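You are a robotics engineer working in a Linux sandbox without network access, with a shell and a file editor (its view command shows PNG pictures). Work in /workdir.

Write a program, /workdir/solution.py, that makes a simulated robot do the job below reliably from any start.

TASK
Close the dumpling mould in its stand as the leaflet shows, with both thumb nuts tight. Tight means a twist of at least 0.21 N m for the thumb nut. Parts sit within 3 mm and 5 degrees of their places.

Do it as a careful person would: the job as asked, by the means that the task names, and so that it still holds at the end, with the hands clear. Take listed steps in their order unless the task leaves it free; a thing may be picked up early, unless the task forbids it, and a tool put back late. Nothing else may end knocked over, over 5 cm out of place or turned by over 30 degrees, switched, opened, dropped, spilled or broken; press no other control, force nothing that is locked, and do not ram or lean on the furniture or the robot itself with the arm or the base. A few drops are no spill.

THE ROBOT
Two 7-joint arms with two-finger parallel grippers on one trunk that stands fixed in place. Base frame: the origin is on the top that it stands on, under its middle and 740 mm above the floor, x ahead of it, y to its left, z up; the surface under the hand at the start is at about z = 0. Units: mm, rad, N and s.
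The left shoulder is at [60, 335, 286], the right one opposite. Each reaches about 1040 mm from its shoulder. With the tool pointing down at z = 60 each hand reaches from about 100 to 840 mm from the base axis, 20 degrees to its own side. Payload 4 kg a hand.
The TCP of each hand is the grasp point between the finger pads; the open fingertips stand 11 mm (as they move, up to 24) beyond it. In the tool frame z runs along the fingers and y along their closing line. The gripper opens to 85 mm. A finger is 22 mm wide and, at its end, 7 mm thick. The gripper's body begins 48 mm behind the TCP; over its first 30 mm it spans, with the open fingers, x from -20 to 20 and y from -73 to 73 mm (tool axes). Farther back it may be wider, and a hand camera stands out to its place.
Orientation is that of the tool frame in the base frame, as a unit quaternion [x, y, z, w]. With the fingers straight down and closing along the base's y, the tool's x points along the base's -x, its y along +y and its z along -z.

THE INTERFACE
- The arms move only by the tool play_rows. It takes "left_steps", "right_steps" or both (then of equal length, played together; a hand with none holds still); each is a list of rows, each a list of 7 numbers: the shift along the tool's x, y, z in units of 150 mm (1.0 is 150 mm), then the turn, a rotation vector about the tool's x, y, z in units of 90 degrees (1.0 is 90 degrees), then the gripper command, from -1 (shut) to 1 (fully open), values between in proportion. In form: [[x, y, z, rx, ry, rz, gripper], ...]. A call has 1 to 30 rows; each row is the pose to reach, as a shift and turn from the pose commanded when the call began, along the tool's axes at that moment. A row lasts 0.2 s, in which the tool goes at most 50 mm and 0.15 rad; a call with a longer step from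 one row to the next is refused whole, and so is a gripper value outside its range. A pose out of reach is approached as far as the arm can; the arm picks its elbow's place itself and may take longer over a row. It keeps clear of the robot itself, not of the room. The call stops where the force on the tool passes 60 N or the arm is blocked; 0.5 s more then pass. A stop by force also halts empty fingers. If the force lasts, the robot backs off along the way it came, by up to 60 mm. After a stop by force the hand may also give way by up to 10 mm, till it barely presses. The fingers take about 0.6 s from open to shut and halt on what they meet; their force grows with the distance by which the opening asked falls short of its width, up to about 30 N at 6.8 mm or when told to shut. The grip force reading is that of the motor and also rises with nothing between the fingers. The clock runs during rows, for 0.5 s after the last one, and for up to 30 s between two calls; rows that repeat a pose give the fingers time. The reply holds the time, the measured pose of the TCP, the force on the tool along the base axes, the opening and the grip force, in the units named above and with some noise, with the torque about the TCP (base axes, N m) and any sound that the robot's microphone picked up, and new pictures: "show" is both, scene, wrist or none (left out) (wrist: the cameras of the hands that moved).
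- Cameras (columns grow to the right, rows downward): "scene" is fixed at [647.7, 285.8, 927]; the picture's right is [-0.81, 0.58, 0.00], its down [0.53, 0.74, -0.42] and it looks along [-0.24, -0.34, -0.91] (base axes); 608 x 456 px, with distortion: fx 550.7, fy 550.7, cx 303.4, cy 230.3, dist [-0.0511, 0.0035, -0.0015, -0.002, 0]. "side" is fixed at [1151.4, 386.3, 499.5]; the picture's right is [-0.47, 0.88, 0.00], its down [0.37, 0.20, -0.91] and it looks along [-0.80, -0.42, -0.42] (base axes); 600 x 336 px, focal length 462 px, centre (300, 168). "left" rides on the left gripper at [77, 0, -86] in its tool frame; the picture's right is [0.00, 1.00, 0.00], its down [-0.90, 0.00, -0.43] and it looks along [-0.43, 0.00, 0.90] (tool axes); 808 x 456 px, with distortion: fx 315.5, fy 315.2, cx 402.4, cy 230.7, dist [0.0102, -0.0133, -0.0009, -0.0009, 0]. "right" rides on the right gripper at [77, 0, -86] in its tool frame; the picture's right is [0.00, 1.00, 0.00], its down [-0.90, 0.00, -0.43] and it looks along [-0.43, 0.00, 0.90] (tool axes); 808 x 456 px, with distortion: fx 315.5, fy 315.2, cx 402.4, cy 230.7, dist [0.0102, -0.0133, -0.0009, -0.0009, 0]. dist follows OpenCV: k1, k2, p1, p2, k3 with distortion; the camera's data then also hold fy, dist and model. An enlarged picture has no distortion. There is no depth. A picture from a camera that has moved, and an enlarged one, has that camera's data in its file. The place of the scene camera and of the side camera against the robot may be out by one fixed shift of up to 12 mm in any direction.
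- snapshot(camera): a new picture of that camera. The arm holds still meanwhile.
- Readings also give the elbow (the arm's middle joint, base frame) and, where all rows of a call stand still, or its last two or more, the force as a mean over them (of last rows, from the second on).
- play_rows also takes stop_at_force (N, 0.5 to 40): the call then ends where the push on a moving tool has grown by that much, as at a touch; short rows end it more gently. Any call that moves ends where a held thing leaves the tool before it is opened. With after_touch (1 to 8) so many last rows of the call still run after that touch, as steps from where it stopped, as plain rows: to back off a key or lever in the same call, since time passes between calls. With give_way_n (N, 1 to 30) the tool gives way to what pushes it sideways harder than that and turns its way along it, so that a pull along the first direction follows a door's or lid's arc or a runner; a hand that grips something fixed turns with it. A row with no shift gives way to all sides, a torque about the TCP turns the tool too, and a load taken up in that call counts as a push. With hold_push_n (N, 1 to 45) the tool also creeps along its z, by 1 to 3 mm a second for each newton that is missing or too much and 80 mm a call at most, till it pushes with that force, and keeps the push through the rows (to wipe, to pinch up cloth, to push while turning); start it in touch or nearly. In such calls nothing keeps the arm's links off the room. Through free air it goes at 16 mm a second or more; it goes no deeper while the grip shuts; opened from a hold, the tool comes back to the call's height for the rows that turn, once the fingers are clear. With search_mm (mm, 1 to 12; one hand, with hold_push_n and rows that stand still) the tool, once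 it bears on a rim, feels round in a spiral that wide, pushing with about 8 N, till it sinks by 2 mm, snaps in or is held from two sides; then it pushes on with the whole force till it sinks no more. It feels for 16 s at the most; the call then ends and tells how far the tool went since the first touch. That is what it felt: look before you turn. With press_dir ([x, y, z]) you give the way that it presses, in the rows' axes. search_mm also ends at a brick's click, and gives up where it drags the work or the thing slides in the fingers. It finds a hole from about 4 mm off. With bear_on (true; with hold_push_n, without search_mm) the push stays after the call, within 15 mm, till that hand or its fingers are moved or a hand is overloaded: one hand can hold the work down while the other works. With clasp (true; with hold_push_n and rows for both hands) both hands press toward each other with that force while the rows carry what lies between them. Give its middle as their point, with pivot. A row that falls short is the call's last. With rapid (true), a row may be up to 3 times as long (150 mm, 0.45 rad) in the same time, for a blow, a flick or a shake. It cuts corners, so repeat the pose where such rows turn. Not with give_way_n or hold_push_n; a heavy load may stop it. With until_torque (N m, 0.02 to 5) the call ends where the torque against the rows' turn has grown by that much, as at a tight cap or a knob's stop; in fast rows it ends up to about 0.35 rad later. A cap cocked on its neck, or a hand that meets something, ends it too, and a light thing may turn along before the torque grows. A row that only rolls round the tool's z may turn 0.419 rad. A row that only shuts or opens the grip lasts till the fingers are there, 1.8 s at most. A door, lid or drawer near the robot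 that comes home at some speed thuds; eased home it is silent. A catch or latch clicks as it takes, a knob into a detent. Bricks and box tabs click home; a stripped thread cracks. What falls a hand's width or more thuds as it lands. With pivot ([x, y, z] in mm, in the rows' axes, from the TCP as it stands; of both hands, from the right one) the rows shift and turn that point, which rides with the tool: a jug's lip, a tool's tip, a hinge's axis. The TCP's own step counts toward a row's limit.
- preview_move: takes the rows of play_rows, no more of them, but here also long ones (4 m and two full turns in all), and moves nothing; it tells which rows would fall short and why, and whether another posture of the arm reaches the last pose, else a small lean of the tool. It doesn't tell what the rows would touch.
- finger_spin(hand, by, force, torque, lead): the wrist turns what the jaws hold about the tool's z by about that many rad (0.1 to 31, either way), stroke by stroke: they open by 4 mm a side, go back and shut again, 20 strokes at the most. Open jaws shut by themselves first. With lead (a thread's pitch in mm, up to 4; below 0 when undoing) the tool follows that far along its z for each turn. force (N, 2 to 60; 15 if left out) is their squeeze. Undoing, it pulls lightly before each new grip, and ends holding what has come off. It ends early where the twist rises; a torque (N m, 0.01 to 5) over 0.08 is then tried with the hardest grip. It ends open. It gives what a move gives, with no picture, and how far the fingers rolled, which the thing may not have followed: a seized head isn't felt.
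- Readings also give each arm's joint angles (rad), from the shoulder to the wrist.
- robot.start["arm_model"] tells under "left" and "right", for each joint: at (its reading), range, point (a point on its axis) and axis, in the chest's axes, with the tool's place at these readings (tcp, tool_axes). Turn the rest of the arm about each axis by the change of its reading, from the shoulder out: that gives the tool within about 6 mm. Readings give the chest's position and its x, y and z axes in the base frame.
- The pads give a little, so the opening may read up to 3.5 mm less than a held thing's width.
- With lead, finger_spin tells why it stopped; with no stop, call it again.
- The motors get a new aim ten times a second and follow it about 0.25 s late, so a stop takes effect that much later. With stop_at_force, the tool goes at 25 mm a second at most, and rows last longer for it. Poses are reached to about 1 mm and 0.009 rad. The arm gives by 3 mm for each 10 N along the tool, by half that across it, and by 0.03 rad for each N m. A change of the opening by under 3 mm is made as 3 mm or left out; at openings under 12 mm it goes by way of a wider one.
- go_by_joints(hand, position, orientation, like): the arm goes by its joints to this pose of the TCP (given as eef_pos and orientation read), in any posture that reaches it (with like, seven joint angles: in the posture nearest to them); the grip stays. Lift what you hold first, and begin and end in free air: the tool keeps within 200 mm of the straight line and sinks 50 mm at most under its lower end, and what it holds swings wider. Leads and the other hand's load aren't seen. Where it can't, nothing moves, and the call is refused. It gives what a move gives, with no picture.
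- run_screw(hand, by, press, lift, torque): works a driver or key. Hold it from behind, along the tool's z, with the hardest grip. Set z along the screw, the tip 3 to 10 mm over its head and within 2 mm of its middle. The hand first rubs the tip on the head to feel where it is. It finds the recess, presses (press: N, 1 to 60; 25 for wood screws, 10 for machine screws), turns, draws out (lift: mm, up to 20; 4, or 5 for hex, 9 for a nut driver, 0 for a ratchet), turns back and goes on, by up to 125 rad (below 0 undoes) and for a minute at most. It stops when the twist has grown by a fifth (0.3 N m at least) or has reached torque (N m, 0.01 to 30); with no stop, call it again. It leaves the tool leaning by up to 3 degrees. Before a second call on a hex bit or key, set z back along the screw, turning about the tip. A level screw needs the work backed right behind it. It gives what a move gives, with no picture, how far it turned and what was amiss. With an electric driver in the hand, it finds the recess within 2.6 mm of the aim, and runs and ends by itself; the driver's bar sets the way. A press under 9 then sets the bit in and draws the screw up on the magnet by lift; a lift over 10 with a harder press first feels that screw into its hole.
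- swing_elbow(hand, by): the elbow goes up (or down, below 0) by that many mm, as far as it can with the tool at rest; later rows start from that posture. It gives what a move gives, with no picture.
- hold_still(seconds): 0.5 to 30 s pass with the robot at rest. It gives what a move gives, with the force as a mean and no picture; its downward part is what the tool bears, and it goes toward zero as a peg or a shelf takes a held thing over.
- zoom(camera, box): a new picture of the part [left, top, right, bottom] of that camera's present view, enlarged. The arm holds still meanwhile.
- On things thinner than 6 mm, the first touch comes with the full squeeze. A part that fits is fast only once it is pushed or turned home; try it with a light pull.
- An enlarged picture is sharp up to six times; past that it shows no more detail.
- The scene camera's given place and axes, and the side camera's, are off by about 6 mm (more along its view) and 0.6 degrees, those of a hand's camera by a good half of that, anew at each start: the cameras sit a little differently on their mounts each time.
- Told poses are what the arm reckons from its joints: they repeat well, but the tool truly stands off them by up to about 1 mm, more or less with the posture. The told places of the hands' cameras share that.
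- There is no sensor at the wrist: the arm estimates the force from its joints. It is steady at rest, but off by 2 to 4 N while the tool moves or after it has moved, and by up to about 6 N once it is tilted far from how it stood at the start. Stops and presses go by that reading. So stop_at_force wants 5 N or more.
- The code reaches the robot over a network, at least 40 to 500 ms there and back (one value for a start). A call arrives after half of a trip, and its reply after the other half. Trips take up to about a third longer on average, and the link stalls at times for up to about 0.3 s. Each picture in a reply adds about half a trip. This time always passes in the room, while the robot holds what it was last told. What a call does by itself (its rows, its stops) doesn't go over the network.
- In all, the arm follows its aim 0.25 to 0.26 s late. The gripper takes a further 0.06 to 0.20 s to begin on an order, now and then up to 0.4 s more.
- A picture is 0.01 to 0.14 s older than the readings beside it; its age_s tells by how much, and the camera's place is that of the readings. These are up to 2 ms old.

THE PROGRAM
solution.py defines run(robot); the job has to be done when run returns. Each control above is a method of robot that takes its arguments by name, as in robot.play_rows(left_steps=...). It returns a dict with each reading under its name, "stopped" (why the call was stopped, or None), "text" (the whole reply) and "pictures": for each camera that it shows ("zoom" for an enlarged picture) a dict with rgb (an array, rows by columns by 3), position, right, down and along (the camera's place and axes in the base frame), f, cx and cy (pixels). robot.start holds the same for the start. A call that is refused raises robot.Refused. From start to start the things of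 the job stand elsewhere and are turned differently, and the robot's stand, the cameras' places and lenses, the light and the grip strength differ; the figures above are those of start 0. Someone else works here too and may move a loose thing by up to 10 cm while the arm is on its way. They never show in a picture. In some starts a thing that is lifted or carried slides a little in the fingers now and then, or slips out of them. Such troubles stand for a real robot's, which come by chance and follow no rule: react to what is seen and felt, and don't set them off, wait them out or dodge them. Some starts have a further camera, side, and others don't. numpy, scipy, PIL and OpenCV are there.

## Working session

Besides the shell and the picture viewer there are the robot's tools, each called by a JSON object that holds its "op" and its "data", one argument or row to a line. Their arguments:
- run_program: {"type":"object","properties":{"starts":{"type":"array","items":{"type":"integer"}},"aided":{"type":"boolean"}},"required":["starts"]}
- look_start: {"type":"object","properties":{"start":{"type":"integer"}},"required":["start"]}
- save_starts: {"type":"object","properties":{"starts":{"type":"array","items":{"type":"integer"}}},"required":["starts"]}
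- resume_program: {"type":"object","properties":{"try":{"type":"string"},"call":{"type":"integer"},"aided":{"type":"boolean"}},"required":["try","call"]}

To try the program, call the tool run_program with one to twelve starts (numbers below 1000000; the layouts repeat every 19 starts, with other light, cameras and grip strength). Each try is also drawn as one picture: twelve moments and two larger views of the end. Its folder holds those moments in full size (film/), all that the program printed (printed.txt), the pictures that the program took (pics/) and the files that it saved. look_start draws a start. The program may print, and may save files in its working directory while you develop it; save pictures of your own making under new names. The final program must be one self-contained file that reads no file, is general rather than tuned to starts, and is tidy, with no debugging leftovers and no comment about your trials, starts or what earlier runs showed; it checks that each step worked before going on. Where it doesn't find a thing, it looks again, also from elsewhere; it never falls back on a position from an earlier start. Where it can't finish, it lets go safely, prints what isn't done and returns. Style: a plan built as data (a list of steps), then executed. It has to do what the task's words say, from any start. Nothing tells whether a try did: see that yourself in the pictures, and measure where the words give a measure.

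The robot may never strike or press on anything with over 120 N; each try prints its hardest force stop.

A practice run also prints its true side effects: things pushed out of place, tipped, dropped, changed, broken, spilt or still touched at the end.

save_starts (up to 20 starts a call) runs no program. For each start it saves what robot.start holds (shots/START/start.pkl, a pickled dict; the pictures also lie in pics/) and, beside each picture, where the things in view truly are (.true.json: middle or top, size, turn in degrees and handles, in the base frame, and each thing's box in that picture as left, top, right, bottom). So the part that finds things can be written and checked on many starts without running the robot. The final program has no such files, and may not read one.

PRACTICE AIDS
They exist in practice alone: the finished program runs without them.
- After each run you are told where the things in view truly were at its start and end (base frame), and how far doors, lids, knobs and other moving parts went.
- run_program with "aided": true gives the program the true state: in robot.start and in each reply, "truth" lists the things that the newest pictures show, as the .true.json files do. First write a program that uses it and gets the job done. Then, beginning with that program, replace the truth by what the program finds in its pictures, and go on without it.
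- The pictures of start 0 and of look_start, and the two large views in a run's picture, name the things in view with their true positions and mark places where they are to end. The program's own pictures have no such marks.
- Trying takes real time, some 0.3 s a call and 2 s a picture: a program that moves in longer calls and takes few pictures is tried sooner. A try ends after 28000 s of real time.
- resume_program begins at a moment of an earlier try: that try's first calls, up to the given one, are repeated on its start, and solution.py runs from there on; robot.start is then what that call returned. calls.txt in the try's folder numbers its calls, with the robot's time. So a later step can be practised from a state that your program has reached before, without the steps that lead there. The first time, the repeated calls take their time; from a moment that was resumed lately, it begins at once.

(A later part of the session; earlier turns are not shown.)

```bash
cd /workdir/runs; ls; grep -v "^    " 024_start7/trace.txt | cut -c1-230 | head -150
```

```text
002_start0
003_start0
004_start16
005_start16
006_start16
007_start16
008_start16
009_start16
010_start16
011_start16
012_start16
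013_start16
014_start16
015_start0
015_start1
015_start2
015_start3
016_start16
017_start0
017_start1
017_start10
017_start11
017_start2
017_start3
017_start4
017_start5
017_start6
017_start7
017_start8
017_start9
018_start16
019_start10
019_start11
019_start12
019_start13
019_start14
019_start15
019_start4
019_start5
019_start6
019_start7
019_start8
019_start9
021_start0
021_start1
021_start17
021_start2
022_start17
023_start0
024_start0
024_start10
024_start17
024_start7
  [3 t0] find_leaflet() -> [576.   104.     0.   -83.76   0.  ] 
  [5 t6] reach(left) -> True at [319.4  660.3  379.7   78.23   0.16] q [-0.88  0.26  0.04  1.33 -0.01  1.56  2.69] droop 0 gap 85.1
  [7 t10] reach(right) -> True at [ 318.   -660.5   379.7   -73.99    0.11] q [-1.24  0.29 -0.47  1.32  0.13  1.57  2.64] droop 3 gap 85.1
  [8 t10] overview(None) -> _ 
  [8 t10] spot(pink half, _) -> ([275.  255.    0.  172.8   0. ]) 
  [8 t10] spot(blue half, _) -> ([390.  -85.    0.   50.4   0. ]) 
  [8 t10] spot(funnel plate, _) -> ([500.   315.     0.    82.29   0.  ]) 
  [8 t10] spot(thumb nut, _) -> ([496. -53.   0.   0.   0.], [ 511. -125.    0.    0.    0.]) 
  [11 t17] reach(right) -> True at [354.4   75.1  144.9  -73.99   0.16] q [ 0.51  0.74 -0.75  1.54  0.55  1.08  0.47] droop 31 gap 85.1
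  [12 t17] sight_stand(_) -> Fit([360.14  67.95   2.48  75.78   0.2 ] q0.81 n268) 
  [15 t23] reach(right) -> True at [ 359.7    67.8   144.9  -153.98    0.23] q [ 0.88  0.61 -0.07  1.56  0.04  0.97 -0.5 ] droop 0 gap 85.1
  [16 t23] sight_stand(_) -> Fit([358.69  62.86   2.43  75.78   0.12] q0.84 n276) 
  [18 t27] reach(right) -> True at [358.7   62.9  145.5  126.1    0.11] q [ 1.11  0.6   0.3   1.59 -0.2   0.98 -1.69] droop 3 gap 85.1
  [19 t27] sight_stand(_) -> Fit([353.71  63.77   2.16  75.81   0.14] q0.87 n290) 
  [19 t27] calibrate(right) -> None [-3.81 -1.41  2.22] [-0.2  -0.02  0.03] [356.55  66.32   0.03  75.74   0.  ]
  [19 t27] look_over(stand) -> None [356.55  66.32   0.03  75.74   0.  ]((pink half, [275.  255.    0.  172.8   0. ]), (blue half, [390.  -85.    0.   50.4   0. ]), (funnel plate, [500.   315.     0.    82.29   0.  ]), (thumb nut,
  [22 t31] reach(right) -> True at [275.1  255.1  145.4  172.66   0.16] q [ 1.25  0.88  0.09  1.02 -0.07  1.25 -1.3 ] droop 0 gap 85.1
  [23 t31] refresh(_, [275. 255.]) -> ((pink half, [273.46 244.29   0.   178.97   0.  ])) 
  [23 t31] inspect(right, pink half, [275.  255.    0.  172.8   0. ]) -> [273.46 244.29   0.   178.97   0.  ] 
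  [26 t31] reach(right) -> False at [275.1  255.1  145.4  172.66   0.16] q [ 1.25  0.88  0.09  1.02 -0.07  1.25 -1.3 ] droop 0 gap 85.1
  [28 t38] reach(right) -> True at [274.   243.6   77.9  178.97   0.  ] q [ 1.24  0.93  0.06  1.15 -0.05  1.07 -1.2 ] droop 0 gap 70.0
  [28 t38] approach(pink half, [273.46 244.29   0.   178.97   0.  ]) -> (right, Grasp([ 0.   0.  40.2  0.   0. ] w52 m18 c0.0), True) 
  [29 t38] check_unmoved(right, pink half, [273.46 244.29   0.   178.97   0.  ]) -> [273.56 244.42   0.   179.34   0.01] 
  [31 t42] feel([273.56 244.42  40.2  179.34   0.01]) -> True err [ 0.14 -0.12 -0.3 ] F [2.0, 0.4, -0.1]
  [32 t42] check_unmoved(right, pink half, [273.56 244.42   0.   179.34   0.01]) -> [273.51 244.48  -0.07 178.96   0.  ] 
  [34 t46] pick(right, pink half, [273.46 244.29   0.   178.97   0.  ], Grasp([ 0.   0.  40.2  0.   0. ] w52 m18 c0.0)) -> None at [273.6  244.1   66.6  179.54   0.  ] q [ 1.24  0.94  0.06  1.15 -0.05  1.05 -1.19] droop 0 gap 52.0
  [36 t51] reach(right) -> True at [353.2   55.2   83.7   75.87   0.11] q [ 1.25  0.71  0.52  1.7  -0.44  0.85 -2.35] droop 14 gap 52.0
  [37 t51] sight_load(right, _) -> Body([352.93  55.49  42.87  75.61   0.61]) hold [-0.27  0.4  40.83] [-0.04  0.52 -0.26]
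  [37 t51] sight_stand(_, (Body([352.93  55.49  42.87  75.61   0.61]))) -> Fit([356.97  66.71  -0.05  75.74   0.01] q0.83 n163) 
  [38 t53] feel([354.53  55.33  72.02  76.     0.52]) -> True err [-0.73 -0.13  0.18] F [1.0, 0.6, -1.5]
  [39 t53] sight_load(right, _) -> Body([353.81  56.05  31.44  75.62   0.25]) hold [-0.4   0.32 40.77] [-0.06  0.49 -0.25]
  [39 t53] sight_stand(_, (Body([353.81  56.05  31.44  75.62   0.25]))) -> Fit([356.92  66.73  -0.1   75.74   0.01] q0.77 n131) 
  [41 t57] feel([354.39  55.26  60.97  75.98   0.49]) -> True err [-0.19 -0.26 -0.47] F [0.5, 0.3, -1.8]
  [42 t59] feel([354.39  55.26  56.77  75.98   0.49]) -> True err [-0.29  0.14 -0.37] F [-0.1, 0.3, -2.0]
  [43 t60] feel([353.72  52.64  56.77  75.98   0.49]) -> True err [0.08 0.26 0.53] F [0.1, 1.1, -3.0]
  [44 t61] feel([353.72  52.64  53.77  75.98   0.49]) -> True err [0.18 0.46 0.53] F [-1.0, 1.2, -0.6]
  [45 t61] sight_load(right, _) -> Body([353.71  53.34  12.96  75.33   0.53]) hold [ 0.04  0.22 41.34] [ 0.06  0.84 -0.61]
  [45 t61] insert(right, pink half) -> None 
  [49 t66] sight_stand(_) -> Fit([356.86  66.81   0.    75.77   0.02] q0.85 n240) 
  [49 t66] confirm(right, pink half) -> 1.16 
  [49 t66] place(pink half) -> None 
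  [51 t68] reach(right) -> True at [390.   -85.3  145.    50.31   0.26] q [ 1.14  0.5   0.71  1.89 -0.42  0.9  -2.48] droop 15 gap 61.9
  [52 t68] refresh(_, [390. -85.]) -> ((blue half, [ 388.07  -96.02   -0.1  -131.89    0.01]), (thumb nut, [ 515.75 -136.95    0.      0.      0.  ])) 
  [55 t76] reach(right) -> True at [ 388.4   -96.2   145.3  -131.74    0.23] q [ 0.53  0.43 -0.11  1.9   0.07  0.82  0.16] droop 1 gap 61.9
  [56 t76] refresh(_, [388.07 -96.02]) -> ((blue half, [ 388.06  -96.3    -0.05 -131.48    0.01]), (thumb nut, [ 516.41 -136.85   -0.01    0.      0.  ]), (thumb nut, [499.42 -62.33   0.    -0.     0.  ])) 
  [56 t76] inspect(right, blue half, [390.  -85.    0.   50.4   0. ]) -> [ 388.06  -96.3    -0.05 -131.48    0.01] 
  [58 t78] reach(right) -> True at [ 388.1   -96.5    77.8  -131.74    0.11] q [ 0.55  0.56 -0.1   1.97  0.09  0.61  0.14] droop 1 gap 70.0
  [58 t78] approach(blue half, [ 388.06  -96.3    -0.05 -131.48    0.01]) -> (right, Grasp([ 0.   0.  40.2  0.   0. ] w52 m18 c0.0), True) 
  [59 t78] check_unmoved(right, blue half, [ 388.06  -96.3    -0.05 -131.48    0.01]) -> [ 388.16  -96.13   -0.2  -131.63    0.02] 
  [61 t83] feel([ 388.16  -96.14   40.   -131.63    0.02]) -> True err [0.34 0.04 0.6 ] F [0.3, -0.9, -0.2]
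  [62 t83] check_unmoved(right, blue half, [ 388.16  -96.13   -0.2  -131.63    0.02]) -> [ 388.07  -96.49   -0.37 -131.7     0.03] 
  [64 t86] pick(right, blue half, [ 388.06  -96.3    -0.05 -131.48    0.01], Grasp([ 0.   0.  40.2  0.   0. ] w52 m18 c0.0)) -> None at [ 387.8   -96.2    67.1  -131.69    0.34] q [ 0.56  0.58 -0.07  1.97  0.07  0.59  0.16] droop 
  [66 t90] reach(right) -> True at [ 360.3    81.1   124.5  -104.29    0.57] q [ 0.81  0.67 -0.21  1.53  0.16  0.96  0.25] droop 3 gap 52.0
  [67 t90] sight_load(right, _) -> Body([ 359.76   81.04   84.51 -104.48    0.62]) hold [ 0.21 -0.5  39.99] [-0.23 -0.   -0.19]
  [67 t90] sight_stand(_, (Body([ 359.76   81.04   84.51 -104.48    0.62]))) -> Fit([356.81  66.15   0.07  75.8    0.  ] q0.88 n172) 
  [68 t93] feel([ 360.6    79.72  111.99 -104.01    0.23]) -> True err [-0.7   0.38 -0.39] F [0.1, -0.1, -0.9]
  [69 t93] sight_load(right, _) -> Body([ 359.72   80.18   71.31 -104.32    0.27]) hold [ 0.25 -0.33 40.28] [-0.26  0.04 -0.42]
  [69 t93] sight_stand(_, (Body([ 359.72   80.18   71.31 -104.32    0.27]))) -> Fit([356.79  66.2    0.05  75.84   0.  ] q0.87 n163) 
  [71 t97] feel([ 360.38   79.81   99.29 -103.74    0.26]) -> True err [-0.18  0.39 -0.19] F [-0.3, -0.5, -0.6]
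  [72 t100] feel([ 360.38   79.81   71.49 -103.74    0.26]) -> True err [ 0.02 -0.01 -0.29] F [0.9, 0.0, -0.8]
  [73 t102] feel([ 360.06   78.55   68.49 -103.74    0.26]) -> True err [0.34 0.15 0.31] F [1.2, -0.1, -0.4]
  [74 t104] feel([ 360.06   78.55   60.49 -103.74    0.26]) -> True err [0.04 0.15 0.11] F [-0.5, 0.6, -0.9]
  [75 t105] feel([ 360.06   78.55   53.29 -103.74    0.26]) -> True err [0.34 0.35 1.01] F [0.1, 0.0, 0.9]
  [76 t105] sight_load(right, _) -> Body([ 360.48   79.52   13.7  -103.81    0.53]) hold [ 0.73 -0.19 40.59] [-0.07  0.66 -0.41]
  [76 t105] insert(right, blue half) -> None 
  [80 t110] sight_stand(_) -> Fit([357.01  66.32  -0.07  75.76   0.01] q0.90 n223) 
  [80 t110] confirm(right, blue half) -> 0.55 
  [80 t110] place(blue half) -> None 
  [85 t120] reach(right) -> True at [ 317.5  -659.9   379.3   151.29    0.36] q [-0.4   0.28  0.72  1.35 -0.18  1.58  0.59] droop 5 gap 62.5
  [87 t125] reach(left) -> True at [356.6   65.7  144.6   78.23   0.11] q [ 0.33  0.48 -0.54  1.9   0.32  0.85  0.74] droop 10 gap 85.1
  [88 t125] sight_stand(_) -> Fit([358.46  63.9   -4.53  76.13   0.22] q0.86 n205) 
  [90 t129] reach(left) -> True at [359.    64.1  145.2  158.1    0.16] q [ 0.6   0.43 -0.17  1.9   0.09  0.82 -0.43] droop 1 gap 85.1
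  [91 t129] sight_stand(_) -> Fit([358.79  67.8   -3.68  76.02   0.15] q0.85 n201) 
  [93 t132] reach(left) -> True at [ 359.3    68.    144.5  -121.85    0.11] q [ 0.86  0.41  0.19  1.92 -0.1   0.81 -1.63] droop 1 gap 85.1
  [94 t132] sight_stand(_) -> Fit([355.48  69.05  -3.95  75.9    0.11] q0.88 n232) 
  [94 t132] calibrate(left) -> None [ 1.51  3.4  -2.94] [0.01 0.19 0.08] [356.42  66.21  -0.04  76.01   0.  ]
  [97 t137] reach(left) -> True at [ 499.7   314.6   145.3  -121.85    0.11] q [ 0.2   0.49  0.24  1.78 -0.15  0.88 -0.91] droop 2 gap 85.1
  [98 t137] refresh(_, [500. 315.]) -> ((funnel plate, [500.41 305.02   0.02  85.5    0.01])) 
  [98 t137] inspect(left, funnel plate, [500.   315.     0.    82.29   0.  ]) -> [500.41 305.02   0.02  85.5    0.01] 
  [100 t143] reach(left) -> True at [500.2  305.5   70.9  145.56   0.16] q [-0.05  0.63 -0.15  1.84  0.14  0.68  0.41] droop 2 gap 60.5
  [100 t143] approach(funnel plate, [500.41 305.02   0.02  85.5    0.01]) -> (left, Grasp([ 0.    0.   32.83 60.    0.  ] w42 m18 c0.4), True) 
  [101 t143] check_unmoved(left, funnel plate, [500.41 305.02   0.02  85.5    0.01]) -> [500.72 305.21   0.12  84.89   0.02] 
  [103 t147] feel([500.73 305.22  32.95 144.89   0.02]) -> True err [0.47 0.08 0.45] F [-0.3, 1.7, -0.1]
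  [104 t147] check_unmoved(left, funnel plate, [500.72 305.21   0.12  84.89   0.02]) -> [500.7  305.25   0.16  84.98   0.03] 
  [106 t151] pick(left, funnel plate, [500.41 305.02   0.02  85.5    0.01], Grasp([ 0.    0.   32.83 60.    0.  ] w42 m18 c0.4)) -> None at [500.7  305.3   59.9  144.83   0.  ] q [-0.05  0.66 -0.15  1.85  0.15  0.65  0.42] droop 2
  [108 t153] reach(left) !! the funnel plate slipped out of the fingers
  [108 t153] insert(left, funnel plate) !! the funnel plate slipped out of the fingers
  [108 t153] place(funnel plate) !! the funnel plate slipped out of the fingers
Could not lay the funnel plate on: the funnel plate slipped out of the fingers.
  [110 t156] recover(None) -> None 
  [112 t157] reach(left) -> True at [459.2  237.   145.   142.44   0.16] q [ 0.09  0.45 -0.19  1.87  0.12  0.83  0.32] droop 1 gap 50.0
  [113 t157] refresh(_, [459.  237.3]) -> ((funnel plate, [479.98 274.38   0.01  81.33   0.01])) 
  [113 t157] inspect(left, funnel plate, [459.  237.3   0.    0.    0. ]) -> [479.98 274.38   0.01  81.33   0.01] 
  [115 t160] reach(left) -> True at [479.8  274.6   70.7  171.28   0.11] q [ 0.1   0.6  -0.04  1.91  0.04  0.64 -0.01] droop 0 gap 59.9
  [115 t160] approach(funnel plate, [479.98 274.38   0.01  81.33   0.01]) -> (left, Grasp([ 0.    0.   32.83 90.    0.  ] w42 m18 c0.0), True) 
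  [116 t160] check_unmoved(left, funnel plate, [479.98 274.38   0.01  81.33   0.01]) -> [479.77 274.91   0.03  81.28   0.02] 
  [118 t164] feel([479.77 274.92  32.86 171.28   0.02]) -> True err [ 0.43 -0.12  0.34] F [-1.0, 2.6, -0.2]
  [119 t164] check_unmoved(left, funnel plate, [479.77 274.91   0.03  81.28   0.02]) -> [479.85 274.95  -0.04  81.27   0.03] 
  [121 t168] pick(left, funnel plate, [479.98 274.38   0.01  81.33   0.01], Grasp([ 0.    0.   32.83 90.    0.  ] w42 m18 c0.0)) -> None at [479.4  274.8   60.1  171.28   0.11] q [ 0.1   0.62 -0.04  1.92  0.04  0.61 -0.01] droop 0
  [123 t173] reach(left) -> True at [356.6   65.9  132.3  165.86   0.26] q [ 0.65  0.44 -0.09  1.93  0.05  0.78 -0.53] droop 0 gap 41.6
  [124 t173] sight_load(left, _) -> Body([356.53  66.37  99.86  71.32   0.55]) hold [-0.06 -0.52 32.44] [ -0.53   0.61 -94.54]
  [124 t173] sight_stand(_, (Body([356.53  66.37  99.86  71.32   0.55]))) -> Fit([356.17  66.11   0.05  76.09   0.01] q0.92 n134) 
  [125 t175] feel([356.54  65.48 119.43 170.63   0.72]) -> True err [ 0.26  0.22 -0.13] F [-1.1, 2.8, -2.0]
  [126 t175] sight_load(left, _) -> Body([356.79  66.63  86.82  72.88   0.17]) hold [ 0.3  -0.88 32.48] [ -0.47   0.56 -97.95]
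  [126 t175] sight_stand(_, (Body([356.79  66.63  86.82  72.88   0.17]))) -> Fit([356.1   66.39   0.07  76.09   0.01] q0.80 n114) 
  [128 t179] feel([356.07  65.45 108.48 174.04   0.65]) -> True err [-0.07  0.25 -0.18] F [0.6, 1.6, -0.1]
  [129 t181] feel([356.07  65.45  97.48 174.04   0.65]) -> True err [ 0.13 -0.45  1.22] F [-0.7, 2.8, 0.5]
  [130 t181] sight_load(left, _) -> Body([356.46  65.54  66.1   75.8    0.21]) hold [ 0.59 -0.52 32.6 ] [ -0.43   0.36 -98.35]
  [130 t181] insert(left, funnel plate) -> None 
  [134 t186] sight_stand(_) -> Fit([356.29  66.28   0.05  76.07   0.  ] q0.82 n119) 
  [134 t186] confirm(left, funnel plate) -> -0.05 
  [134 t186] place(funnel plate) -> None 
  [136 t188] reach(left) -> True at [500.3  -62.4  145.1  174.04   0.26] q [ 0.71  0.8  -0.04  1.18  0.03  1.17 -0.64] droop 0 gap 52.0
  [137 t188] refresh(_, [499.42 -62.33]) -> () 
  [137 t188] inspect(left, thumb nut, [499.42 -62.33   0.    -0.     0.  ]) -> None 
  [141 t192] reach(left) -> True at [568.5  -69.5  145.4  174.04   0.16] q [ 0.65  0.95 -0.03  0.86  0.02  1.33 -0.57] droop 0 gap 70.0
  [144 t196] reach(left) -> True at [ 492.   -131.9   144.8    84.      0.11] q [ 0.68  0.94 -0.36  0.95  0.29  1.3   0.7 ] droop 8 gap 70.0
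  [147 t200] reach(left) -> True at [429.6  -54.5  144.7   -5.84   0.26] q [ 0.41  0.8  -0.74  1.41  0.57  1.14  2.01] droop 32 gap 70.0
  [163 t212] reach(left) -> True at [449.2   21.5  131.4  -65.94  12.1 ] q [ 0.1   0.68 -0.86  1.81  0.78  0.76  2.96] droop 37 gap 70.0
  [164 t212] study(left, thumb nut, [499.42 -62.33   0.    -0.     0.  ]) -> [503.39 -61.39  21.21 157.66  21.78] 
  [167 t220] reach(left) -> True at [473.9  -64.5   62.     8.83  26.47] q [ 0.87  0.79 -0.15  1.7   0.94  0.63  1.25] droop 2 gap 48.1
  [167 t220] approach(thumb nut by the pink half, [503.39 -61.39  21.21 157.66  21.78]) -> (left, Grasp([-12.33   7.12  -1.82 150.   132.  ] w30 m18 c18.6), False) 
  [168 t220] check_unmoved(left, thumb nut, [503.39 -61.39  21.21 157.66  21.78]) !! the thumb nut has moved
  [168 t220] pick(left, thumb nut, [503.39 -61.39  21.21 157.66  21.78], Grasp([-12.33   7.12  -1.82 150.   132.  ] w30 m18 c18.6)) !! the thumb nut has moved
  [168 t220] place(thumb nut by the pink half) !! the thumb nut has moved
Could not start the first thumb nut: the thumb nut has moved.
  [170 t224] recover(None) -> None 
  [172 t226] reach(left) -> True at [502.9  -62.   145.     8.72   0.16] q [ 0.48  0.87 -0.52  1.16  0.42  1.22  2.  ] droop 17 gap 58.0
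  [173 t226] refresh(_, [503.39 -61.39]) -> ((thumb nut, [ 515.84 -136.73   -0.01    0.      0.  ]), (thumb nut, [400.07 -73.04   0.01  -0.     0.  ])) 
  [175 t228] reach(left) -> True at [400.2  -73.3  145.1    8.72   0.11] q [ 0.57  0.73 -0.52  1.44  0.39  1.07  1.82] droop 15 gap 58.0
  [176 t228] refresh(_, [400.07 -73.04]) -> ((thumb nut, [398.74 -72.93   0.01  -0.     0.  ])) 
  [176 t228] inspect(left, thumb nut, [503.39 -61.39  21.21 157.66  21.78]) -> [398.74 -72.93   0.01  -0.     0.  ] 
  [178 t236] reach(left) -> True at [398.4  -72.9   67.7   59.84   0.26] q [ 0.7   0.8  -0.28  1.52  0.26  0.86  1.03] droop 6 gap 48.1
  [178 t236] approach(thumb nut by the pink half, [398.74 -72.93   0.01  -0.     0.  ]) -> (left, Grasp([ 0.    0.   30.16 60.    0.  ] w30 m18 c0.0), True) 
  [179 t236] check_unmoved(left, thumb nut, [398.74 -72.93   0.01  -0.     0.  ]) -> [399.31 -73.18   0.01  -0.     0.  ] 
  [181 t240] feel([399.31 -73.18  30.17  60.     0.  ]) -> True err [0.39 0.58 0.33] F [-0.8, 3.0, 0.8]
  [182 t240] check_unmoved(left, thumb nut, [399.31 -73.18   0.01  -0.     0.  ]) -> [399.61 -73.04  -0.    -0.     0.  ] 
  [184 t244] pick(left, thumb nut, [398.74 -72.93   0.01  -0.     0.  ], Grasp([ 0.    0.   30.16 60.    0.  ] w30 m18 c0.0)) -> None at [399.6  -73.2   57.5   60.1    0.11] q [ 0.71  0.81 -0.27  1.53  0.27  0.83  1.01] droop 6 ga
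  [186 t247] reach(left) !! the thumb nut slipped out of the fingers
  [186 t247] insert(left, thumb nut by the pink half) !! the thumb nut slipped out of the fingers
  [186 t247] place(thumb nut by the pink half) !! the thumb nut slipped out of the fingers
Could not start the first thumb nut: the thumb nut slipped out of the fingers.
  [188 t249] recover(None) -> None 
  [190 t250] reach(left) -> True at [348.2    9.   145.2  125.23   0.34] q [ 0.84  0.47  0.01  1.81 -0.    0.85  0.12] droop 0 gap 50.0
  [191 t250] refresh(_, [348.2   8.9]) -> () 
  [191 t250] inspect(left, thumb nut, [348.2   8.9   0.    0.    0. ]) -> None 
  [192 t250] study(left, thumb nut, [348.2   8.9   0.    0.    0. ]) -> None 
  [195 t255] reach(left) -> True at [ 515.9  -137.1   145.3   125.08    0.32] q [ 0.8   0.97  0.01  0.82 -0.01  1.35  0.17] droop 0 gap 50.0
  [196 t255] refresh(_, [ 515.84 -136.73]) -> ((thumb nut, [ 516.47 -137.53    0.01   -0.      0.  ])) 
  [196 t255] inspect(left, thumb nut, [ 515.84 -136.73   -0.01    0.      0.  ]) -> [ 516.47 -137.53    0.01   -0.      0.  ] 
```

```bash
cd /workdir/runs; grep -v "^    \(roll\|T\|best_of\)" 024_start7/trace.txt | grep -v "feel\|sight_\|check_unm\|refresh" | sed -n '/\[196 t255\] inspect/,$p' | cut -c1-200 | awk '/preview:/{n++; if(n%25!=1) next} {print}' | head -190
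```

```text
  [196 t255] inspect(left, thumb nut, [ 515.84 -136.73   -0.01    0.      0.  ]) -> [ 516.47 -137.53    0.01   -0.      0.  ] 
  [198 t262] reach(left) -> True at [ 516.3  -136.9    68.    180.      0.11] q [ 0.87  1.04  0.18  0.93 -0.17  1.18 -0.7 ] droop 1 gap 50.0
  [198 t262] approach(thumb nut by the pink half, [ 516.47 -137.53    0.01   -0.      0.  ]) -> (left, Grasp([  0.     0.    30.16 180.     0.  ] w30 m18 c0.0), True) 
  [204 t270] pick(left, thumb nut, [ 516.47 -137.53    0.01   -0.      0.  ], Grasp([  0.     0.    30.16 180.     0.  ] w30 m18 c0.0)) -> None at [ 517.1  -137.4    57.2   180.      0.16] q [ 0.86  1
      [206] STOPPED stopped in row 6 (left hand): the held thing left the tool; the commanded pose is now the measured one
      [206] heard thud
  [206 t272] reach(left) !! the thumb nut slipped out of the fingers
  [206 t272] insert(left, thumb nut by the pink half) !! the thumb nut slipped out of the fingers
  [206 t272] place(thumb nut by the pink half) !! the thumb nut slipped out of the fingers
Could not start the first thumb nut: the thumb nut slipped out of the fingers.
  [206 t272] recover(None) -> None 
  [208 t274] reach(left) -> True at [461.1  -88.4  144.8  164.26   0.  ] q [ 0.88  0.77  0.15  1.24 -0.12  1.14 -0.45] droop 1 gap 50.8
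  [209 t274] inspect(left, thumb nut, [460.9 -88.1   0.    0.    0. ]) -> None 
    blot -> (0.79, [ 512.9 -128.1   20. ]) (0.0s)
  [212 t277] reach(left) -> True at [ 581.   -110.6   144.9  -165.75    0.23] q [ 0.77  1.08  0.26  0.6  -0.23  1.49 -0.87] droop 2 gap 70.7
  [215 t282] reach(left) -> True at [ 493.3  -195.4   144.7    74.4     0.26] q [ 0.86  1.07 -0.09  0.61  0.08  1.46  0.94] droop 1 gap 70.4
  [218 t286] reach(left) -> True at [ 445.9  -109.2   145.7   -15.98    0.26] q [ 0.64  0.83 -0.43  1.2   0.34  1.18  2.35] droop 12 gap 70.7
    preview: left hand would fall short: row 12, 13, 14, 15, 16, 17 (row 12: joint 7 at its end (1 is at the shoulder); short by 2.0 mm and 1.902 rad; another posture of the arm reaches the last pose)
    preview: left hand would fall short: row 13, 14, 15, 16, 17, 18, 19 (row 13: joint 7 at its end (1 is at the shoulder); short by 1.0 mm and 1.728 rad; another posture of the arm reaches the last p
  [266 t310] reach(left) -> True at [463.8  -63.4  138.2  -75.73  23.56] q [ 0.3   0.67 -0.71  1.8   0.9   0.54  2.93] droop 26 gap 70.4
    blot -> (0.84, [ 512.9 -128.1    6. ]) (0.1s)
    locate -> (0.91, [ 516.82 -127.39   19.69   63.7    28.27]) (0.6s)
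      truth [([213.0, -269.0, 15.0], -163.0, 90), ([512.0, -129.0, 9.0], 164.0, 0)] mine [ 511.9 -129.1   10. ] up [-0.45 -0.16 -0.88]
  [267 t310] study(left, thumb nut, [460.9 -88.1   0.    0.    0. ]) -> [ 516.82 -127.39   19.69   63.7    28.27] 
  [270 t310] reach(left) -> False at [463.8  -63.4  138.2  -75.73  23.56] q [ 0.3   0.67 -0.71  1.8   0.9   0.54  2.93] droop 26 gap 70.4
  [272 t310] reach(left) -> False at [463.8  -63.4  138.2  -75.73  23.56] q [ 0.3   0.67 -0.71  1.8   0.9   0.54  2.93] droop 26 gap 70.4
  [275 t334] reach(left) -> True at [ 485.3  -152.7    55.2    29.46   44.94] q [ 1.17  1.23 -0.03  0.85  0.79  1.41  1.17] droop 0 gap 48.4
  [275 t334] approach(thumb nut by the pink half, [ 516.82 -127.39   19.69   63.7    28.27]) -> (left, Grasp([ 13.91   8.03  -1.58  30.   108.  ] w30 m18 c19.1), False) 
  [279 t339] pick(left, thumb nut, [ 516.82 -127.39   19.69   63.7    28.27], Grasp([ 13.91   8.03  -1.58  30.   108.  ] w30 m18 c19.1)) !! the thumb nut has moved
  [279 t339] place(thumb nut by the pink half) !! the thumb nut has moved
Could not start the first thumb nut: the thumb nut has moved.
  [281 t342] recover(None) -> None 
  [283 t345] reach(left) -> True at [ 505.4  -135.7   144.8    29.29    0.26] q [ 0.67  0.98 -0.4   0.87  0.34  1.35  1.66] droop 10 gap 58.3
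  [284 t345] inspect(left, thumb nut, [ 505.8 -135.5    0.     0.     0. ]) -> [ 511.22 -128.96   -0.      0.      0.  ] 
  [287 t356] reach(left) -> True at [ 510.9  -128.6    67.7   179.77    0.11] q [ 0.84  1.01  0.12  0.99 -0.11  1.14 -0.73] droop 0 gap 48.4
  [287 t356] approach(thumb nut by the pink half, [ 511.22 -128.96   -0.      0.      0.  ]) -> (left, Grasp([  0.     0.    30.16 180.     0.  ] w30 m18 c0.0), True) 
  [293 t363] pick(left, thumb nut, [ 511.22 -128.96   -0.      0.      0.  ], Grasp([  0.     0.    30.16 180.     0.  ] w30 m18 c0.0)) -> None at [ 512.4  -128.7    57.2  -179.77    0.16] q [ 0.84  1
  [295 t367] reach(left) -> True at [343.9   16.1  130.   131.33   0.47] q [ 0.74  0.49 -0.12  1.85  0.07  0.8  -0.04] droop 1 gap 30.1
  [301 t372] insert(left, thumb nut by the pink half) -> None 
  [306 t380] confirm(left, thumb nut by the pink half) -> 7.08 
  [306 t380] place(thumb nut by the pink half) -> None 
  [308 t382] reach(left) -> True at [346.1   13.2  145.3   21.09   0.  ] q [ 0.39  0.56 -0.66  1.8   0.42  0.92  1.54] droop 17 gap 50.0
  [309 t382] inspect(left, thumb nut, [345.8  13.6   0.    0.    0. ]) -> None 
    blot -> (0.09, [389.8   1.6  20. ]) (0.0s)
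  [310 t382] study(left, thumb nut, [345.8  13.6   0.    0.    0. ]) -> None 
  [315 t391] reach(left) -> True at [319.5  660.9  379.8  120.92   0.26] q [-0.83  0.26  0.1   1.33 -0.02  1.56  1.96] droop 0 gap 50.0
  [316 t391] overview(None) -> _ 
  [316 t391] spot(thumb nut, _) -> ([ 211. -260.    0.    0.    0.]) 
  [320 t400] reach(left) -> True at [ 211.2  -259.7   145.    120.57    0.11] q [ 1.04  0.94 -0.66  1.07  0.54  1.29 -0.59] droop 27 gap 50.0
  [321 t400] inspect(left, thumb nut, [ 211. -260.    0.    0.    0.]) -> None 
    blot -> (0.70, [ 211. -272.   20.]) (0.0s)
  [324 t402] reach(left) -> True at [ 246.9  -332.1   145.7   120.57    0.11] q [ 1.16  1.15 -0.61  0.53  0.55  1.54 -0.42] droop 17 gap 70.0
  [328 t409] reach(left) -> True at [ 178.3  -218.8   147.4    30.72   24.13] q [ 0.81  0.71 -0.87  1.8   1.07  0.65  0.35] droop 41 gap 70.0
  [332 t416] reach(left) -> True at [ 175.4  -212.2   145.1   -59.23    0.11] q [ 0.9   0.93 -0.98  1.32  0.77  1.28  2.29] droop 62 gap 70.0
    preview: left hand would fall short: row 14, 15, 16, 17, 18, 19, 20 (row 14: joint 7 at its end (1 is at the shoulder); short by 0.0 mm and 2.409 rad; another posture of the arm reaches the last p
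    preview: left hand would fall short: row 16, 17, 18, 19, 20, 21, 22, 23, 24, 25 (row 16: joint 6, 7 at its end (1 is at the shoulder); short by 1.0 mm and 1.85 rad; another posture of the arm reac
    preview: left hand would fall short: row 16, 17, 18, 19, 20, 21, 22, 23 (row 16: joint 6, 7 at its end (1 is at the shoulder); short by 2.0 mm and 2.531 rad; another posture of the arm reaches the
  [385 t418] reach(left) -> False at [ 175.1  -212.1   145.1   -59.08    0.11] q [ 1.15  0.76 -0.4   1.33  0.3   1.11  2.6 ] droop 10 gap 70.0
    blot -> (0.75, [ 211. -272.   10.]) (0.1s)
    locate -> (0.88, [ 210.98 -260.19   13.94  -80.29   89.7 ]) (0.4s)
      truth [([213.0, -269.0, 15.0], -163.0, 90), ([344.0, 15.0, 88.0], 4.0, 0)] mine [ 213. -271.   14.] up [ 0.18 -0.98  0.01]
  [385 t418] study(left, thumb nut, [ 211. -260.    0.    0.    0.]) -> [ 210.98 -260.19   13.94  -80.29   89.7 ] 
  [389 t500] reach(left) -> True at [320.3  660.3  380.4   70.05   0.11] q [-0.31  0.31  0.86  1.35 -0.23  1.59  3.06] droop 8 gap 70.0
  [396 t516] reach(right) -> True at [ 221.7  -316.3    47.4   -79.82   53.45] q [-0.12  1.24  1.04  2.32 -0.93  1.58 -2.39] droop 130 gap 48.4
  [396 t516] approach(thumb nut by the blue half, [ 210.98 -260.19   13.94  -80.29   89.7 ]) -> (right, Grasp([-11.26   0.    26.5    0.    36.  ] w30 m18 c7.8), False) 
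  [402 t524] pick(right, thumb nut, [ 210.98 -260.19   13.94  -80.29   89.7 ], Grasp([-11.26   0.    26.5    0.    36.  ] w30 m18 c7.8)) -> None at [ 218.7  -301.8    44.8   -80.01   53.49] q [-0.1   
    preview: right hand would fall short: row 7, 8, 9, 20, 21, 22, 23, 24, 25, 26, 27, 28 (row 7: joint 6, 7 at its end (1 is at the shoulder); short by 17.0 mm and 0.087 rad; another posture of the a
    preview: right hand would fall short: row 6, 7, 8, 9, 10, 20, 21, 22, 23, 24, 25, 26, 27, 28 (row 6: joint 6, 7 at its end (1 is at the shoulder); short by 20.0 mm and 0.087 rad; another posture o
    preview: right hand would fall short: row 19, 20, 21, 22, 23, 24, 25, 26, 27, 28, 29, 30 (row 19: joint 6, 7 at its end (1 is at the shoulder); short by 3.0 mm and 2.827 rad; another posture of th
    preview: right hand would fall short: row 7, 8, 9, 20, 21, 22, 23, 24, 25 (row 7: joint 6, 7 at its end (1 is at the shoulder); short by 26.0 mm and 0.14 rad; another posture of the arm reaches th
    preview: right hand would fall short: row 5, 6, 7, 8, 9, 10, 20, 21, 22, 23, 24, 25 (row 5: joint 6, 7 at its end (1 is at the shoulder); short by 3.0 mm and 0.017 rad; another posture of the arm 
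    preview: right hand would fall short: row 4, 5, 6, 7, 14, 15, 16, 17, 18, 19, 20, 21 (row 4: joint 6, 7 at its end (1 is at the shoulder); short by 3.0 mm and 0.017 rad; another posture of the arm
    preview: right hand would fall short: row 4, 5, 6, 7, 8, 14 (row 4: joint 6, 7 at its end (1 is at the shoulder); short by 47.0 mm and 0.14 rad; another posture of the arm reaches the last pose)
    preview: right hand would fall short: row 3, 4, 5, 6, 7, 11, 12, 13, 14, 15, 16, 17, 18, 19, 20, 21, 22 (row 3: joint 4 at its end (1 is at the shoulder); short by 24.0 mm and 0.367 rad; another p
    preview: right hand would fall short: row 4, 5, 6, 7, 14, 15, 16, 17, 18, 19, 20, 21 (row 4: joint 6, 7 at its end (1 is at the shoulder); short by 3.0 mm and 0.017 rad; another posture of the arm
    preview: right hand would fall short: row 4, 5, 6, 7, 8, 14 (row 4: joint 6, 7 at its end (1 is at the shoulder); short by 16.0 mm and 0.052 rad; another posture of the arm reaches the last pose)
    preview: right hand would fall short: row 6, 7, 8, 9, 10, 20, 21, 22, 23, 24, 25, 26, 27, 28 (row 6: joint 6, 7 at its end (1 is at the shoulder); short by 20.0 mm and 0.087 rad; another posture o
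    preview: right hand would fall short: row 5, 6, 7, 8, 9, 10, 20, 21, 22, 23, 24, 25 (row 5: joint 6, 7 at its end (1 is at the shoulder); short by 3.0 mm and 0.017 rad; another posture of the arm 
    preview: right hand would fall short: row 3, 4, 5, 6, 7, 8, 9, 10, 16, 17, 18, 19, 20, 21, 22, 23, 24, 25 (row 3: joint 4 at its end (1 is at the shoulder); short by 15.0 mm and 0.244 rad; another
    preview: right hand would fall short: row 2, 3, 4, 5, 6, 7, 11, 12, 13, 14, 15, 16, 17, 18, 19, 20, 21, 22, 23 (row 2: joint 4 at its end (1 is at the shoulder); short by 8.0 mm and 0.122 rad; ano
    preview: right hand would fall short: row 3, 4, 5, 6, 7, 8, 9, 10, 16, 17, 18, 19, 20, 21, 22, 23, 24, 25 (row 3: joint 4 at its end (1 is at the shoulder); short by 15.0 mm and 0.244 rad; another
    preview: right hand would fall short: row 17, 18, 19 (row 17: joint 6, 7 at its end (1 is at the shoulder); short by 1.0 mm and 2.827 rad; another posture of the arm reaches the last pose)
    preview: right hand would fall short: row 5, 6, 7, 8, 9, 10, 20, 21, 22, 23, 24, 25 (row 5: joint 6, 7 at its end (1 is at the shoulder); short by 3.0 mm and 0.017 rad; another posture of the arm 
    preview: right hand would fall short: row 4, 5, 6, 7, 8, 9, 10, 11, 12, 16 (row 4: joint 6, 7 at its end (1 is at the shoulder); short by 17.0 mm and 0.035 rad; another posture of the arm reaches 
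    preview: right hand would fall short: row 3, 4, 5, 6, 7, 8, 9, 10, 16, 17, 18, 19, 20, 21, 22, 23, 24, 25, 26 (row 3: joint 4 at its end (1 is at the shoulder); short by 15.0 mm and 0.244 rad; ano
    preview: right hand would fall short: row 3, 4, 5, 6, 7, 8, 9, 10, 16, 17, 18, 19, 20, 21, 22, 23, 24 (row 3: joint 4 at its end (1 is at the shoulder); short by 15.0 mm and 0.244 rad; another pos
    preview: right hand would fall short: row 3, 4, 5, 6, 7, 8, 9, 10, 16, 17, 18, 19, 20, 21, 22, 23, 24, 25, 26, 27 (row 3: joint 4 at its end (1 is at the shoulder); short by 15.0 mm and 0.244 rad;
    preview: right hand would fall short: row 3, 4, 5, 6, 7, 8, 9, 10, 16, 17, 18, 19, 20, 21, 22, 23, 24 (row 3: joint 4 at its end (1 is at the shoulder); short by 15.0 mm and 0.244 rad; another pos
    preview: right hand would fall short: row 3, 4, 5, 6, 7, 8, 9, 10, 16, 17, 18, 19, 20, 21, 22, 23, 24, 25 (row 3: joint 4 at its end (1 is at the shoulder); short by 15.0 mm and 0.244 rad; another
    preview: right hand would fall short: row 20, 21, 22 (row 20: joint 6, 7 at its end (1 is at the shoulder); short by 20.0 mm and 3.229 rad; another posture of the arm reaches the last pose)
  [1024 t2418] reach(right) !! the right arm was stopped: it fell short of its goal
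  [1024 t2418] put_down(right) !! the right arm was stopped: it fell short of its goal
  [1024 t2418] place(thumb nut by the blue half) !! the right arm was stopped: it fell short of its goal
Could not start the second thumb nut: the right arm was stopped: it fell short of its goal.
  [1027 t2435] unwind() -> None [-0.87  0.25  0.06  1.2  -0.01  1.69  0.93]
  [1031 t2450] reach(right) -> True at [ 372.1  -209.8    57.2  -179.88   35.89] q [ 0.26  0.86  0.04  1.64 -0.17  1.26 -0.12] droop 0 gap 29.5
  [1034 t2456] put_down(right) -> None 
  [1034 t2456] recover(None) -> None 
  [1036 t2459] reach(right) -> True at [ 360.6  -209.9   145.    179.89    0.  ] q [ 0.43  0.28  0.07  2.14 -0.03  0.72 -0.34] droop 0 gap 50.0
  [1037 t2459] inspect(right, thumb nut, [ 360.2  -209.91    0.21  179.9     0.09]) -> [ 360.33 -209.49   -0.      0.      0.  ] 
  [1039 t2470] reach(right) -> True at [ 360.1  -209.5    68.7    90.08    0.11] q [ 0.62  0.47  0.32  2.24 -0.32  0.47 -1.62] droop 3 gap 47.2
  [1039 t2470] approach(thumb nut by the blue half, [ 360.33 -209.49   -0.      0.      0.  ]) -> (right, Grasp([ 0.    0.   30.16 90.    0.  ] w30 m18 c0.0), True) 
  [1045 t2478] pick(right, thumb nut, [ 360.33 -209.49   -0.      0.      0.  ], Grasp([ 0.    0.   30.16 90.    0.  ] w30 m18 c0.0)) -> None at [ 360.2  -209.4    57.6    90.16    0.  ] q [ 0.6   0.5
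  [1048 t2478] reach(right) -> False at [ 360.2  -209.4    57.6    90.16    0.  ] q [ 0.6   0.5   0.3   2.25 -0.34  0.43 -1.59] droop 3 gap 29.5
  [1048 t2478] insert(right, thumb nut by the blue half) !! the right arm has no clear way to its goal
  [1048 t2478] place(thumb nut by the blue half) !! the right arm has no clear way to its goal
Could not start the second thumb nut: the right arm has no clear way to its goal.
  [1051 t2497] unwind() -> None [-0.88  0.26  0.04  1.2  -0.01  1.69  0.91]
      [1054] STOPPED stopped in row 16 (right hand): the held thing left the tool; the commanded pose is now the measured one
  [1054 t2510] reach(right) !! the thumb nut slipped out of the fingers
  [1054 t2510] put_down(right) !! the thumb nut slipped out of the fingers
  [1054 t2510] recover(None) !! the thumb nut slipped out of the fingers
Could not recover: the thumb nut slipped out of the fingers.
  [1056 t2512] recover(None) -> None 
  [1058 t2514] reach(right) -> True at [ 359.   -213.5   144.6   179.89    0.23] q [ 0.49  0.27  0.15  2.15 -0.07  0.72 -0.29] droop 0 gap 50.0
  [1059 t2514] inspect(right, thumb nut, [ 358.9 -213.5    0.     0.     0. ]) -> [ 357.19 -242.43   -0.     -0.      0.  ] 
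  [1062 t2526] reach(right) -> True at [ 357.1  -242.     67.9    90.      0.16] q [ 0.57  0.46  0.37  2.29 -0.38  0.45 -1.46] droop 4 gap 50.0
  [1062 t2526] approach(thumb nut by the blue half, [ 357.19 -242.43   -0.     -0.      0.  ]) -> (right, Grasp([ 0.    0.   30.16 90.    0.  ] w30 m18 c0.0), True) 
  [1068 t2534] pick(right, thumb nut, [ 357.19 -242.43   -0.     -0.      0.  ], Grasp([ 0.    0.   30.16 90.    0.  ] w30 m18 c0.0)) -> None at [ 356.7  -243.     57.3    90.      0.16] q [ 0.55  0.4
    preview: right hand would fall short: row 23, 24, 25, 26 (row 23: joint 7 at its end (1 is at the shoulder); short by 2.0 mm and 1.71 rad; another posture of the arm reaches the last pose)
  [1071 t2534] reach(right) -> False at [ 356.7  -243.     57.3    90.      0.16] q [ 0.55  0.49  0.35  2.3  -0.41  0.41 -1.43] droop 4 gap 29.5
  [1071 t2534] insert(right, thumb nut by the blue half) !! the right arm has no clear way to its goal
  [1071 t2534] place(thumb nut by the blue half) !! the right arm has no clear way to its goal
Could not start the second thumb nut: the right arm has no clear way to its goal.
  [1074 t2554] unwind() -> None [-0.87  0.26  0.05  1.2  -0.01  1.69  0.92]
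  [1078 t2568] reach(right) -> True at [ 360.4  -210.1    60.7   180.      0.34] q [ 0.46  0.48  0.11  2.25 -0.13  0.41 -0.25] droop 0 gap 29.5
      [1079] STOPPED stopped in row 10 (right hand): the force on the tool changed by as much as was asked; the commanded pose now lies on the row's line, as far along as 
  [1081 t2574] put_down(right) -> None 
  [1081 t2574] recover(None) -> None 
  [1083 t2576] reach(right) -> True at [ 360.3  -210.    145.4   180.      0.16] q [ 0.51  0.28  0.16  2.15 -0.06  0.72 -0.31] droop 0 gap 50.0
  [1084 t2576] inspect(right, thumb nut, [ 360.07 -210.05   -0.04   90.      0.1 ]) -> [ 360.33 -209.      0.     -0.      0.  ] 
  [1086 t2587] reach(right) -> True at [ 359.9  -209.6    67.8    90.08    0.11] q [ 0.66  0.48  0.38  2.25 -0.38  0.47 -1.55] droop 4 gap 47.2
  [1086 t2587] approach(thumb nut by the blue half, [ 360.33 -209.      0.     -0.      0.  ]) -> (right, Grasp([ 0.    0.   30.16 90.    0.  ] w30 m18 c0.0), True) 
  [1092 t2594] pick(right, thumb nut, [ 360.33 -209.      0.     -0.      0.  ], Grasp([ 0.    0.   30.16 90.    0.  ] w30 m18 c0.0)) -> None at [ 360.8  -208.6    57.1    90.08    0.11] q [ 0.64  0.5
  [1095 t2594] reach(right) -> False at [ 360.8  -208.6    57.1    90.08    0.11] q [ 0.64  0.51  0.35  2.25 -0.41  0.44 -1.52] droop 4 gap 29.5
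  [1095 t2594] insert(right, thumb nut by the blue half) !! the right arm has no clear way to its goal
  [1095 t2594] place(thumb nut by the blue half) !! the right arm has no clear way to its goal
Could not start the second thumb nut: the right arm has no clear way to its goal.
  [1098 t2620] unwind() -> None [-0.89  0.26  0.03  1.2  -0.    1.69  0.91]
  [1102 t2635] reach(right) -> True at [ 359.9  -209.4    60.5  -179.89    0.34] q [ 0.45  0.48  0.1   2.25 -0.13  0.41 -0.24] droop 0 gap 29.5
  [1105 t2640] put_down(right) -> None 
  [1105 t2640] recover(None) -> None 
  [1107 t2642] reach(right) -> True at [ 360.2  -209.7   144.9   179.54    0.34] q [ 0.5   0.28  0.15  2.15 -0.07  0.72 -0.3 ] droop 0 gap 50.0
  [1108 t2642] inspect(right, thumb nut, [ 360.1  -209.83   -0.01   89.74    0.1 ]) -> [ 361.22 -209.12    0.     -0.      0.  ] 
  [1111 t2655] reach(right) -> True at [ 361.4  -209.     68.2    90.16    0.26] q [ 0.67  0.48  0.38  2.24 -0.38  0.47 -1.56] droop 4 gap 47.2
  [1111 t2655] approach(thumb nut by the blue half, [ 361.22 -209.12    0.     -0.      0.  ]) -> (right, Grasp([ 0.    0.   30.16 90.    0.  ] w30 m18 c0.0), True) 
  [1117 t2663] pick(right, thumb nut, [ 361.22 -209.12    0.     -0.      0.  ], Grasp([ 0.    0.   30.16 90.    0.  ] w30 m18 c0.0)) -> None at [ 360.6  -209.     57.2    90.      0.26] q [ 0.65  0.5
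  [1120 t2663] reach(right) -> False at [ 360.6  -209.     57.2    90.      0.26] q [ 0.65  0.51  0.36  2.25 -0.41  0.45 -1.54] droop 4 gap 29.5
  [1120 t2663] insert(right, thumb nut by the blue half) !! the right arm has no clear way to its goal
  [1120 t2663] place(thumb nut by the blue half) !! the right arm has no clear way to its goal
Could not start the second thumb nut: the right arm has no clear way to its goal.
      [1123] STOPPED stopped (right hand): the held thing left the tool; the commanded pose is now the measured one
      [1123] heard thud
  [1123 t2676] unwind() -> None [ 0.75  0.05  0.57  1.45 -0.01  1.66 -1.54]
  [1125 t2684] reach(right) !! the thumb nut slipped out of the fingers
  [1125 t2684] put_down(right) !! the thumb nut slipped out of the fingers
  [1125 t2684] recover(None) !! the thumb nut slipped out of the fingers
Could not recover: the thumb nut slipped out of the fingers.
  [1127 t2687] recover(None) -> None 
  [1129 t2688] reach(right) -> True at [ 389.6  -222.8   145.1   102.09    0.41] q [ 0.74  0.35  0.54  2.08 -0.24  0.78 -1.41] droop 5 gap 50.0
  [1130 t2688] inspect(right, thumb nut, [ 389.4 -222.8    0.     0.     0. ]) -> [ 390.06 -263.24    0.01   -0.      0.  ] 
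  [1132 t2698] reach(right) -> True at [ 389.7  -263.3    68.     60.      0.11] q [ 0.62  0.53  0.57  2.21 -0.56  0.55 -1.72] droop 11 gap 50.0
  [1132 t2698] approach(thumb nut by the blue half, [ 390.06 -263.24    0.01   -0.      0.  ]) -> (right, Grasp([ 0.    0.   30.16 60.    0.  ] w30 m18 c0.0), True) 
  [1138 t2706] pick(right, thumb nut, [ 390.06 -263.24    0.01   -0.      0.  ], Grasp([ 0.    0.   30.16 60.    0.  ] w30 m18 c0.0)) -> None at [ 390.1  -262.7    57.     60.1     0.26] q [ 0.59  0.5
  [1141 t2706] reach(right) -> False at [ 390.1  -262.7    57.     60.1     0.26] q [ 0.59  0.55  0.54  2.22 -0.59  0.51 -1.69] droop 11 gap 30.1
  [1141 t2706] insert(right, thumb nut by the blue half) !! the right arm has no clear way to its goal
  [1141 t2706] place(thumb nut by the blue half) !! the right arm has no clear way to its goal
Could not start the second thumb nut: the right arm has no clear way to its goal.
      [1142] STOPPED stopped in row 5 (right hand): the held thing left the tool; the commanded pose is now the measured one
      [1142] heard thud
  [1142 t2724] recover(None) !! the thumb nut slipped out of the fingers
Could not recover: the thumb nut slipped out of the fingers.
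  [1144 t2736] unwind() -> None [-0.9   0.26  0.02  1.2  -0.    1.69  0.92]
  [1144 t2736] recover(None) -> None 
  [1149 t2742] reach(right) -> True at [ 317.6  -659.8   145.   -179.89    0.34] q [-0.9   0.45  0.02  1.85 -0.02  0.84  0.93] droop 0 gap 49.7
  [1150 t2742] inspect(right, thumb nut, [ 317.7 -660.1    0.     0.     0. ]) -> None 
    blot -> (0.00, [ 117.7 -860.1   20. ]) (0.0s)
  [1151 t2742] study(right, thumb nut, [ 317.7 -660.1    0.     0.     0. ]) -> None 
  [1152 t2742] overview(None) -> _ 
  [1152 t2742] spot(thumb nut, _) -> ([ 394. -257.    0.    0.    0.]) 
  [1154 t2747] reach(right) -> True at [ 394.5  -256.5   145.2   180.      0.16] q [ 0.1   0.32 -0.14  2.08  0.06  0.75 -0.28] droop 0 gap 49.7
  [1155 t2747] inspect(right, thumb nut, [ 394. -257.    0.    0.    0.]) -> [ 396.78 -268.42    0.     -0.      0.  ] 
  [1157 t2759] reach(right) -> True at [ 397.   -268.7    68.6    59.9     0.26] q [ 0.37  0.5   0.26  2.18 -0.26  0.5  -2.  ] droop 2 gap 49.7
  [1157 t2759] approach(thumb nut by the blue half, [ 396.78 -268.42    0.     -0.      0.  ]) -> (right, Grasp([ 0.    0.   30.16 60.    0.  ] w30 m18 c0.0), True) 
  [1163 t2767] pick(right, thumb nut, [ 396.78 -268.42    0.     -0.      0.  ], Grasp([ 0.    0.   30.16 60.    0.  ] w30 m18 c0.0)) -> None at [ 397.2  -267.9    57.5    59.9     0.26] q [ 0.37  0.5
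  [1166 t2767] reach(right) -> False at [ 397.2  -267.9    57.5    59.9     0.26] q [ 0.37  0.52  0.26  2.19 -0.29  0.46 -1.98] droop 2 gap 30.1
  [1166 t2767] insert(right, thumb nut by the blue half) !! the right arm has no clear way to its goal
  [1166 t2767] place(thumb nut by the blue half) !! the right arm has no clear way to its goal
Could not start the second thumb nut: the right arm has no clear way to its goal.
  [1169 t2787] unwind() -> None [-0.86  0.25  0.07  1.2  -0.01  1.68  0.92]
```

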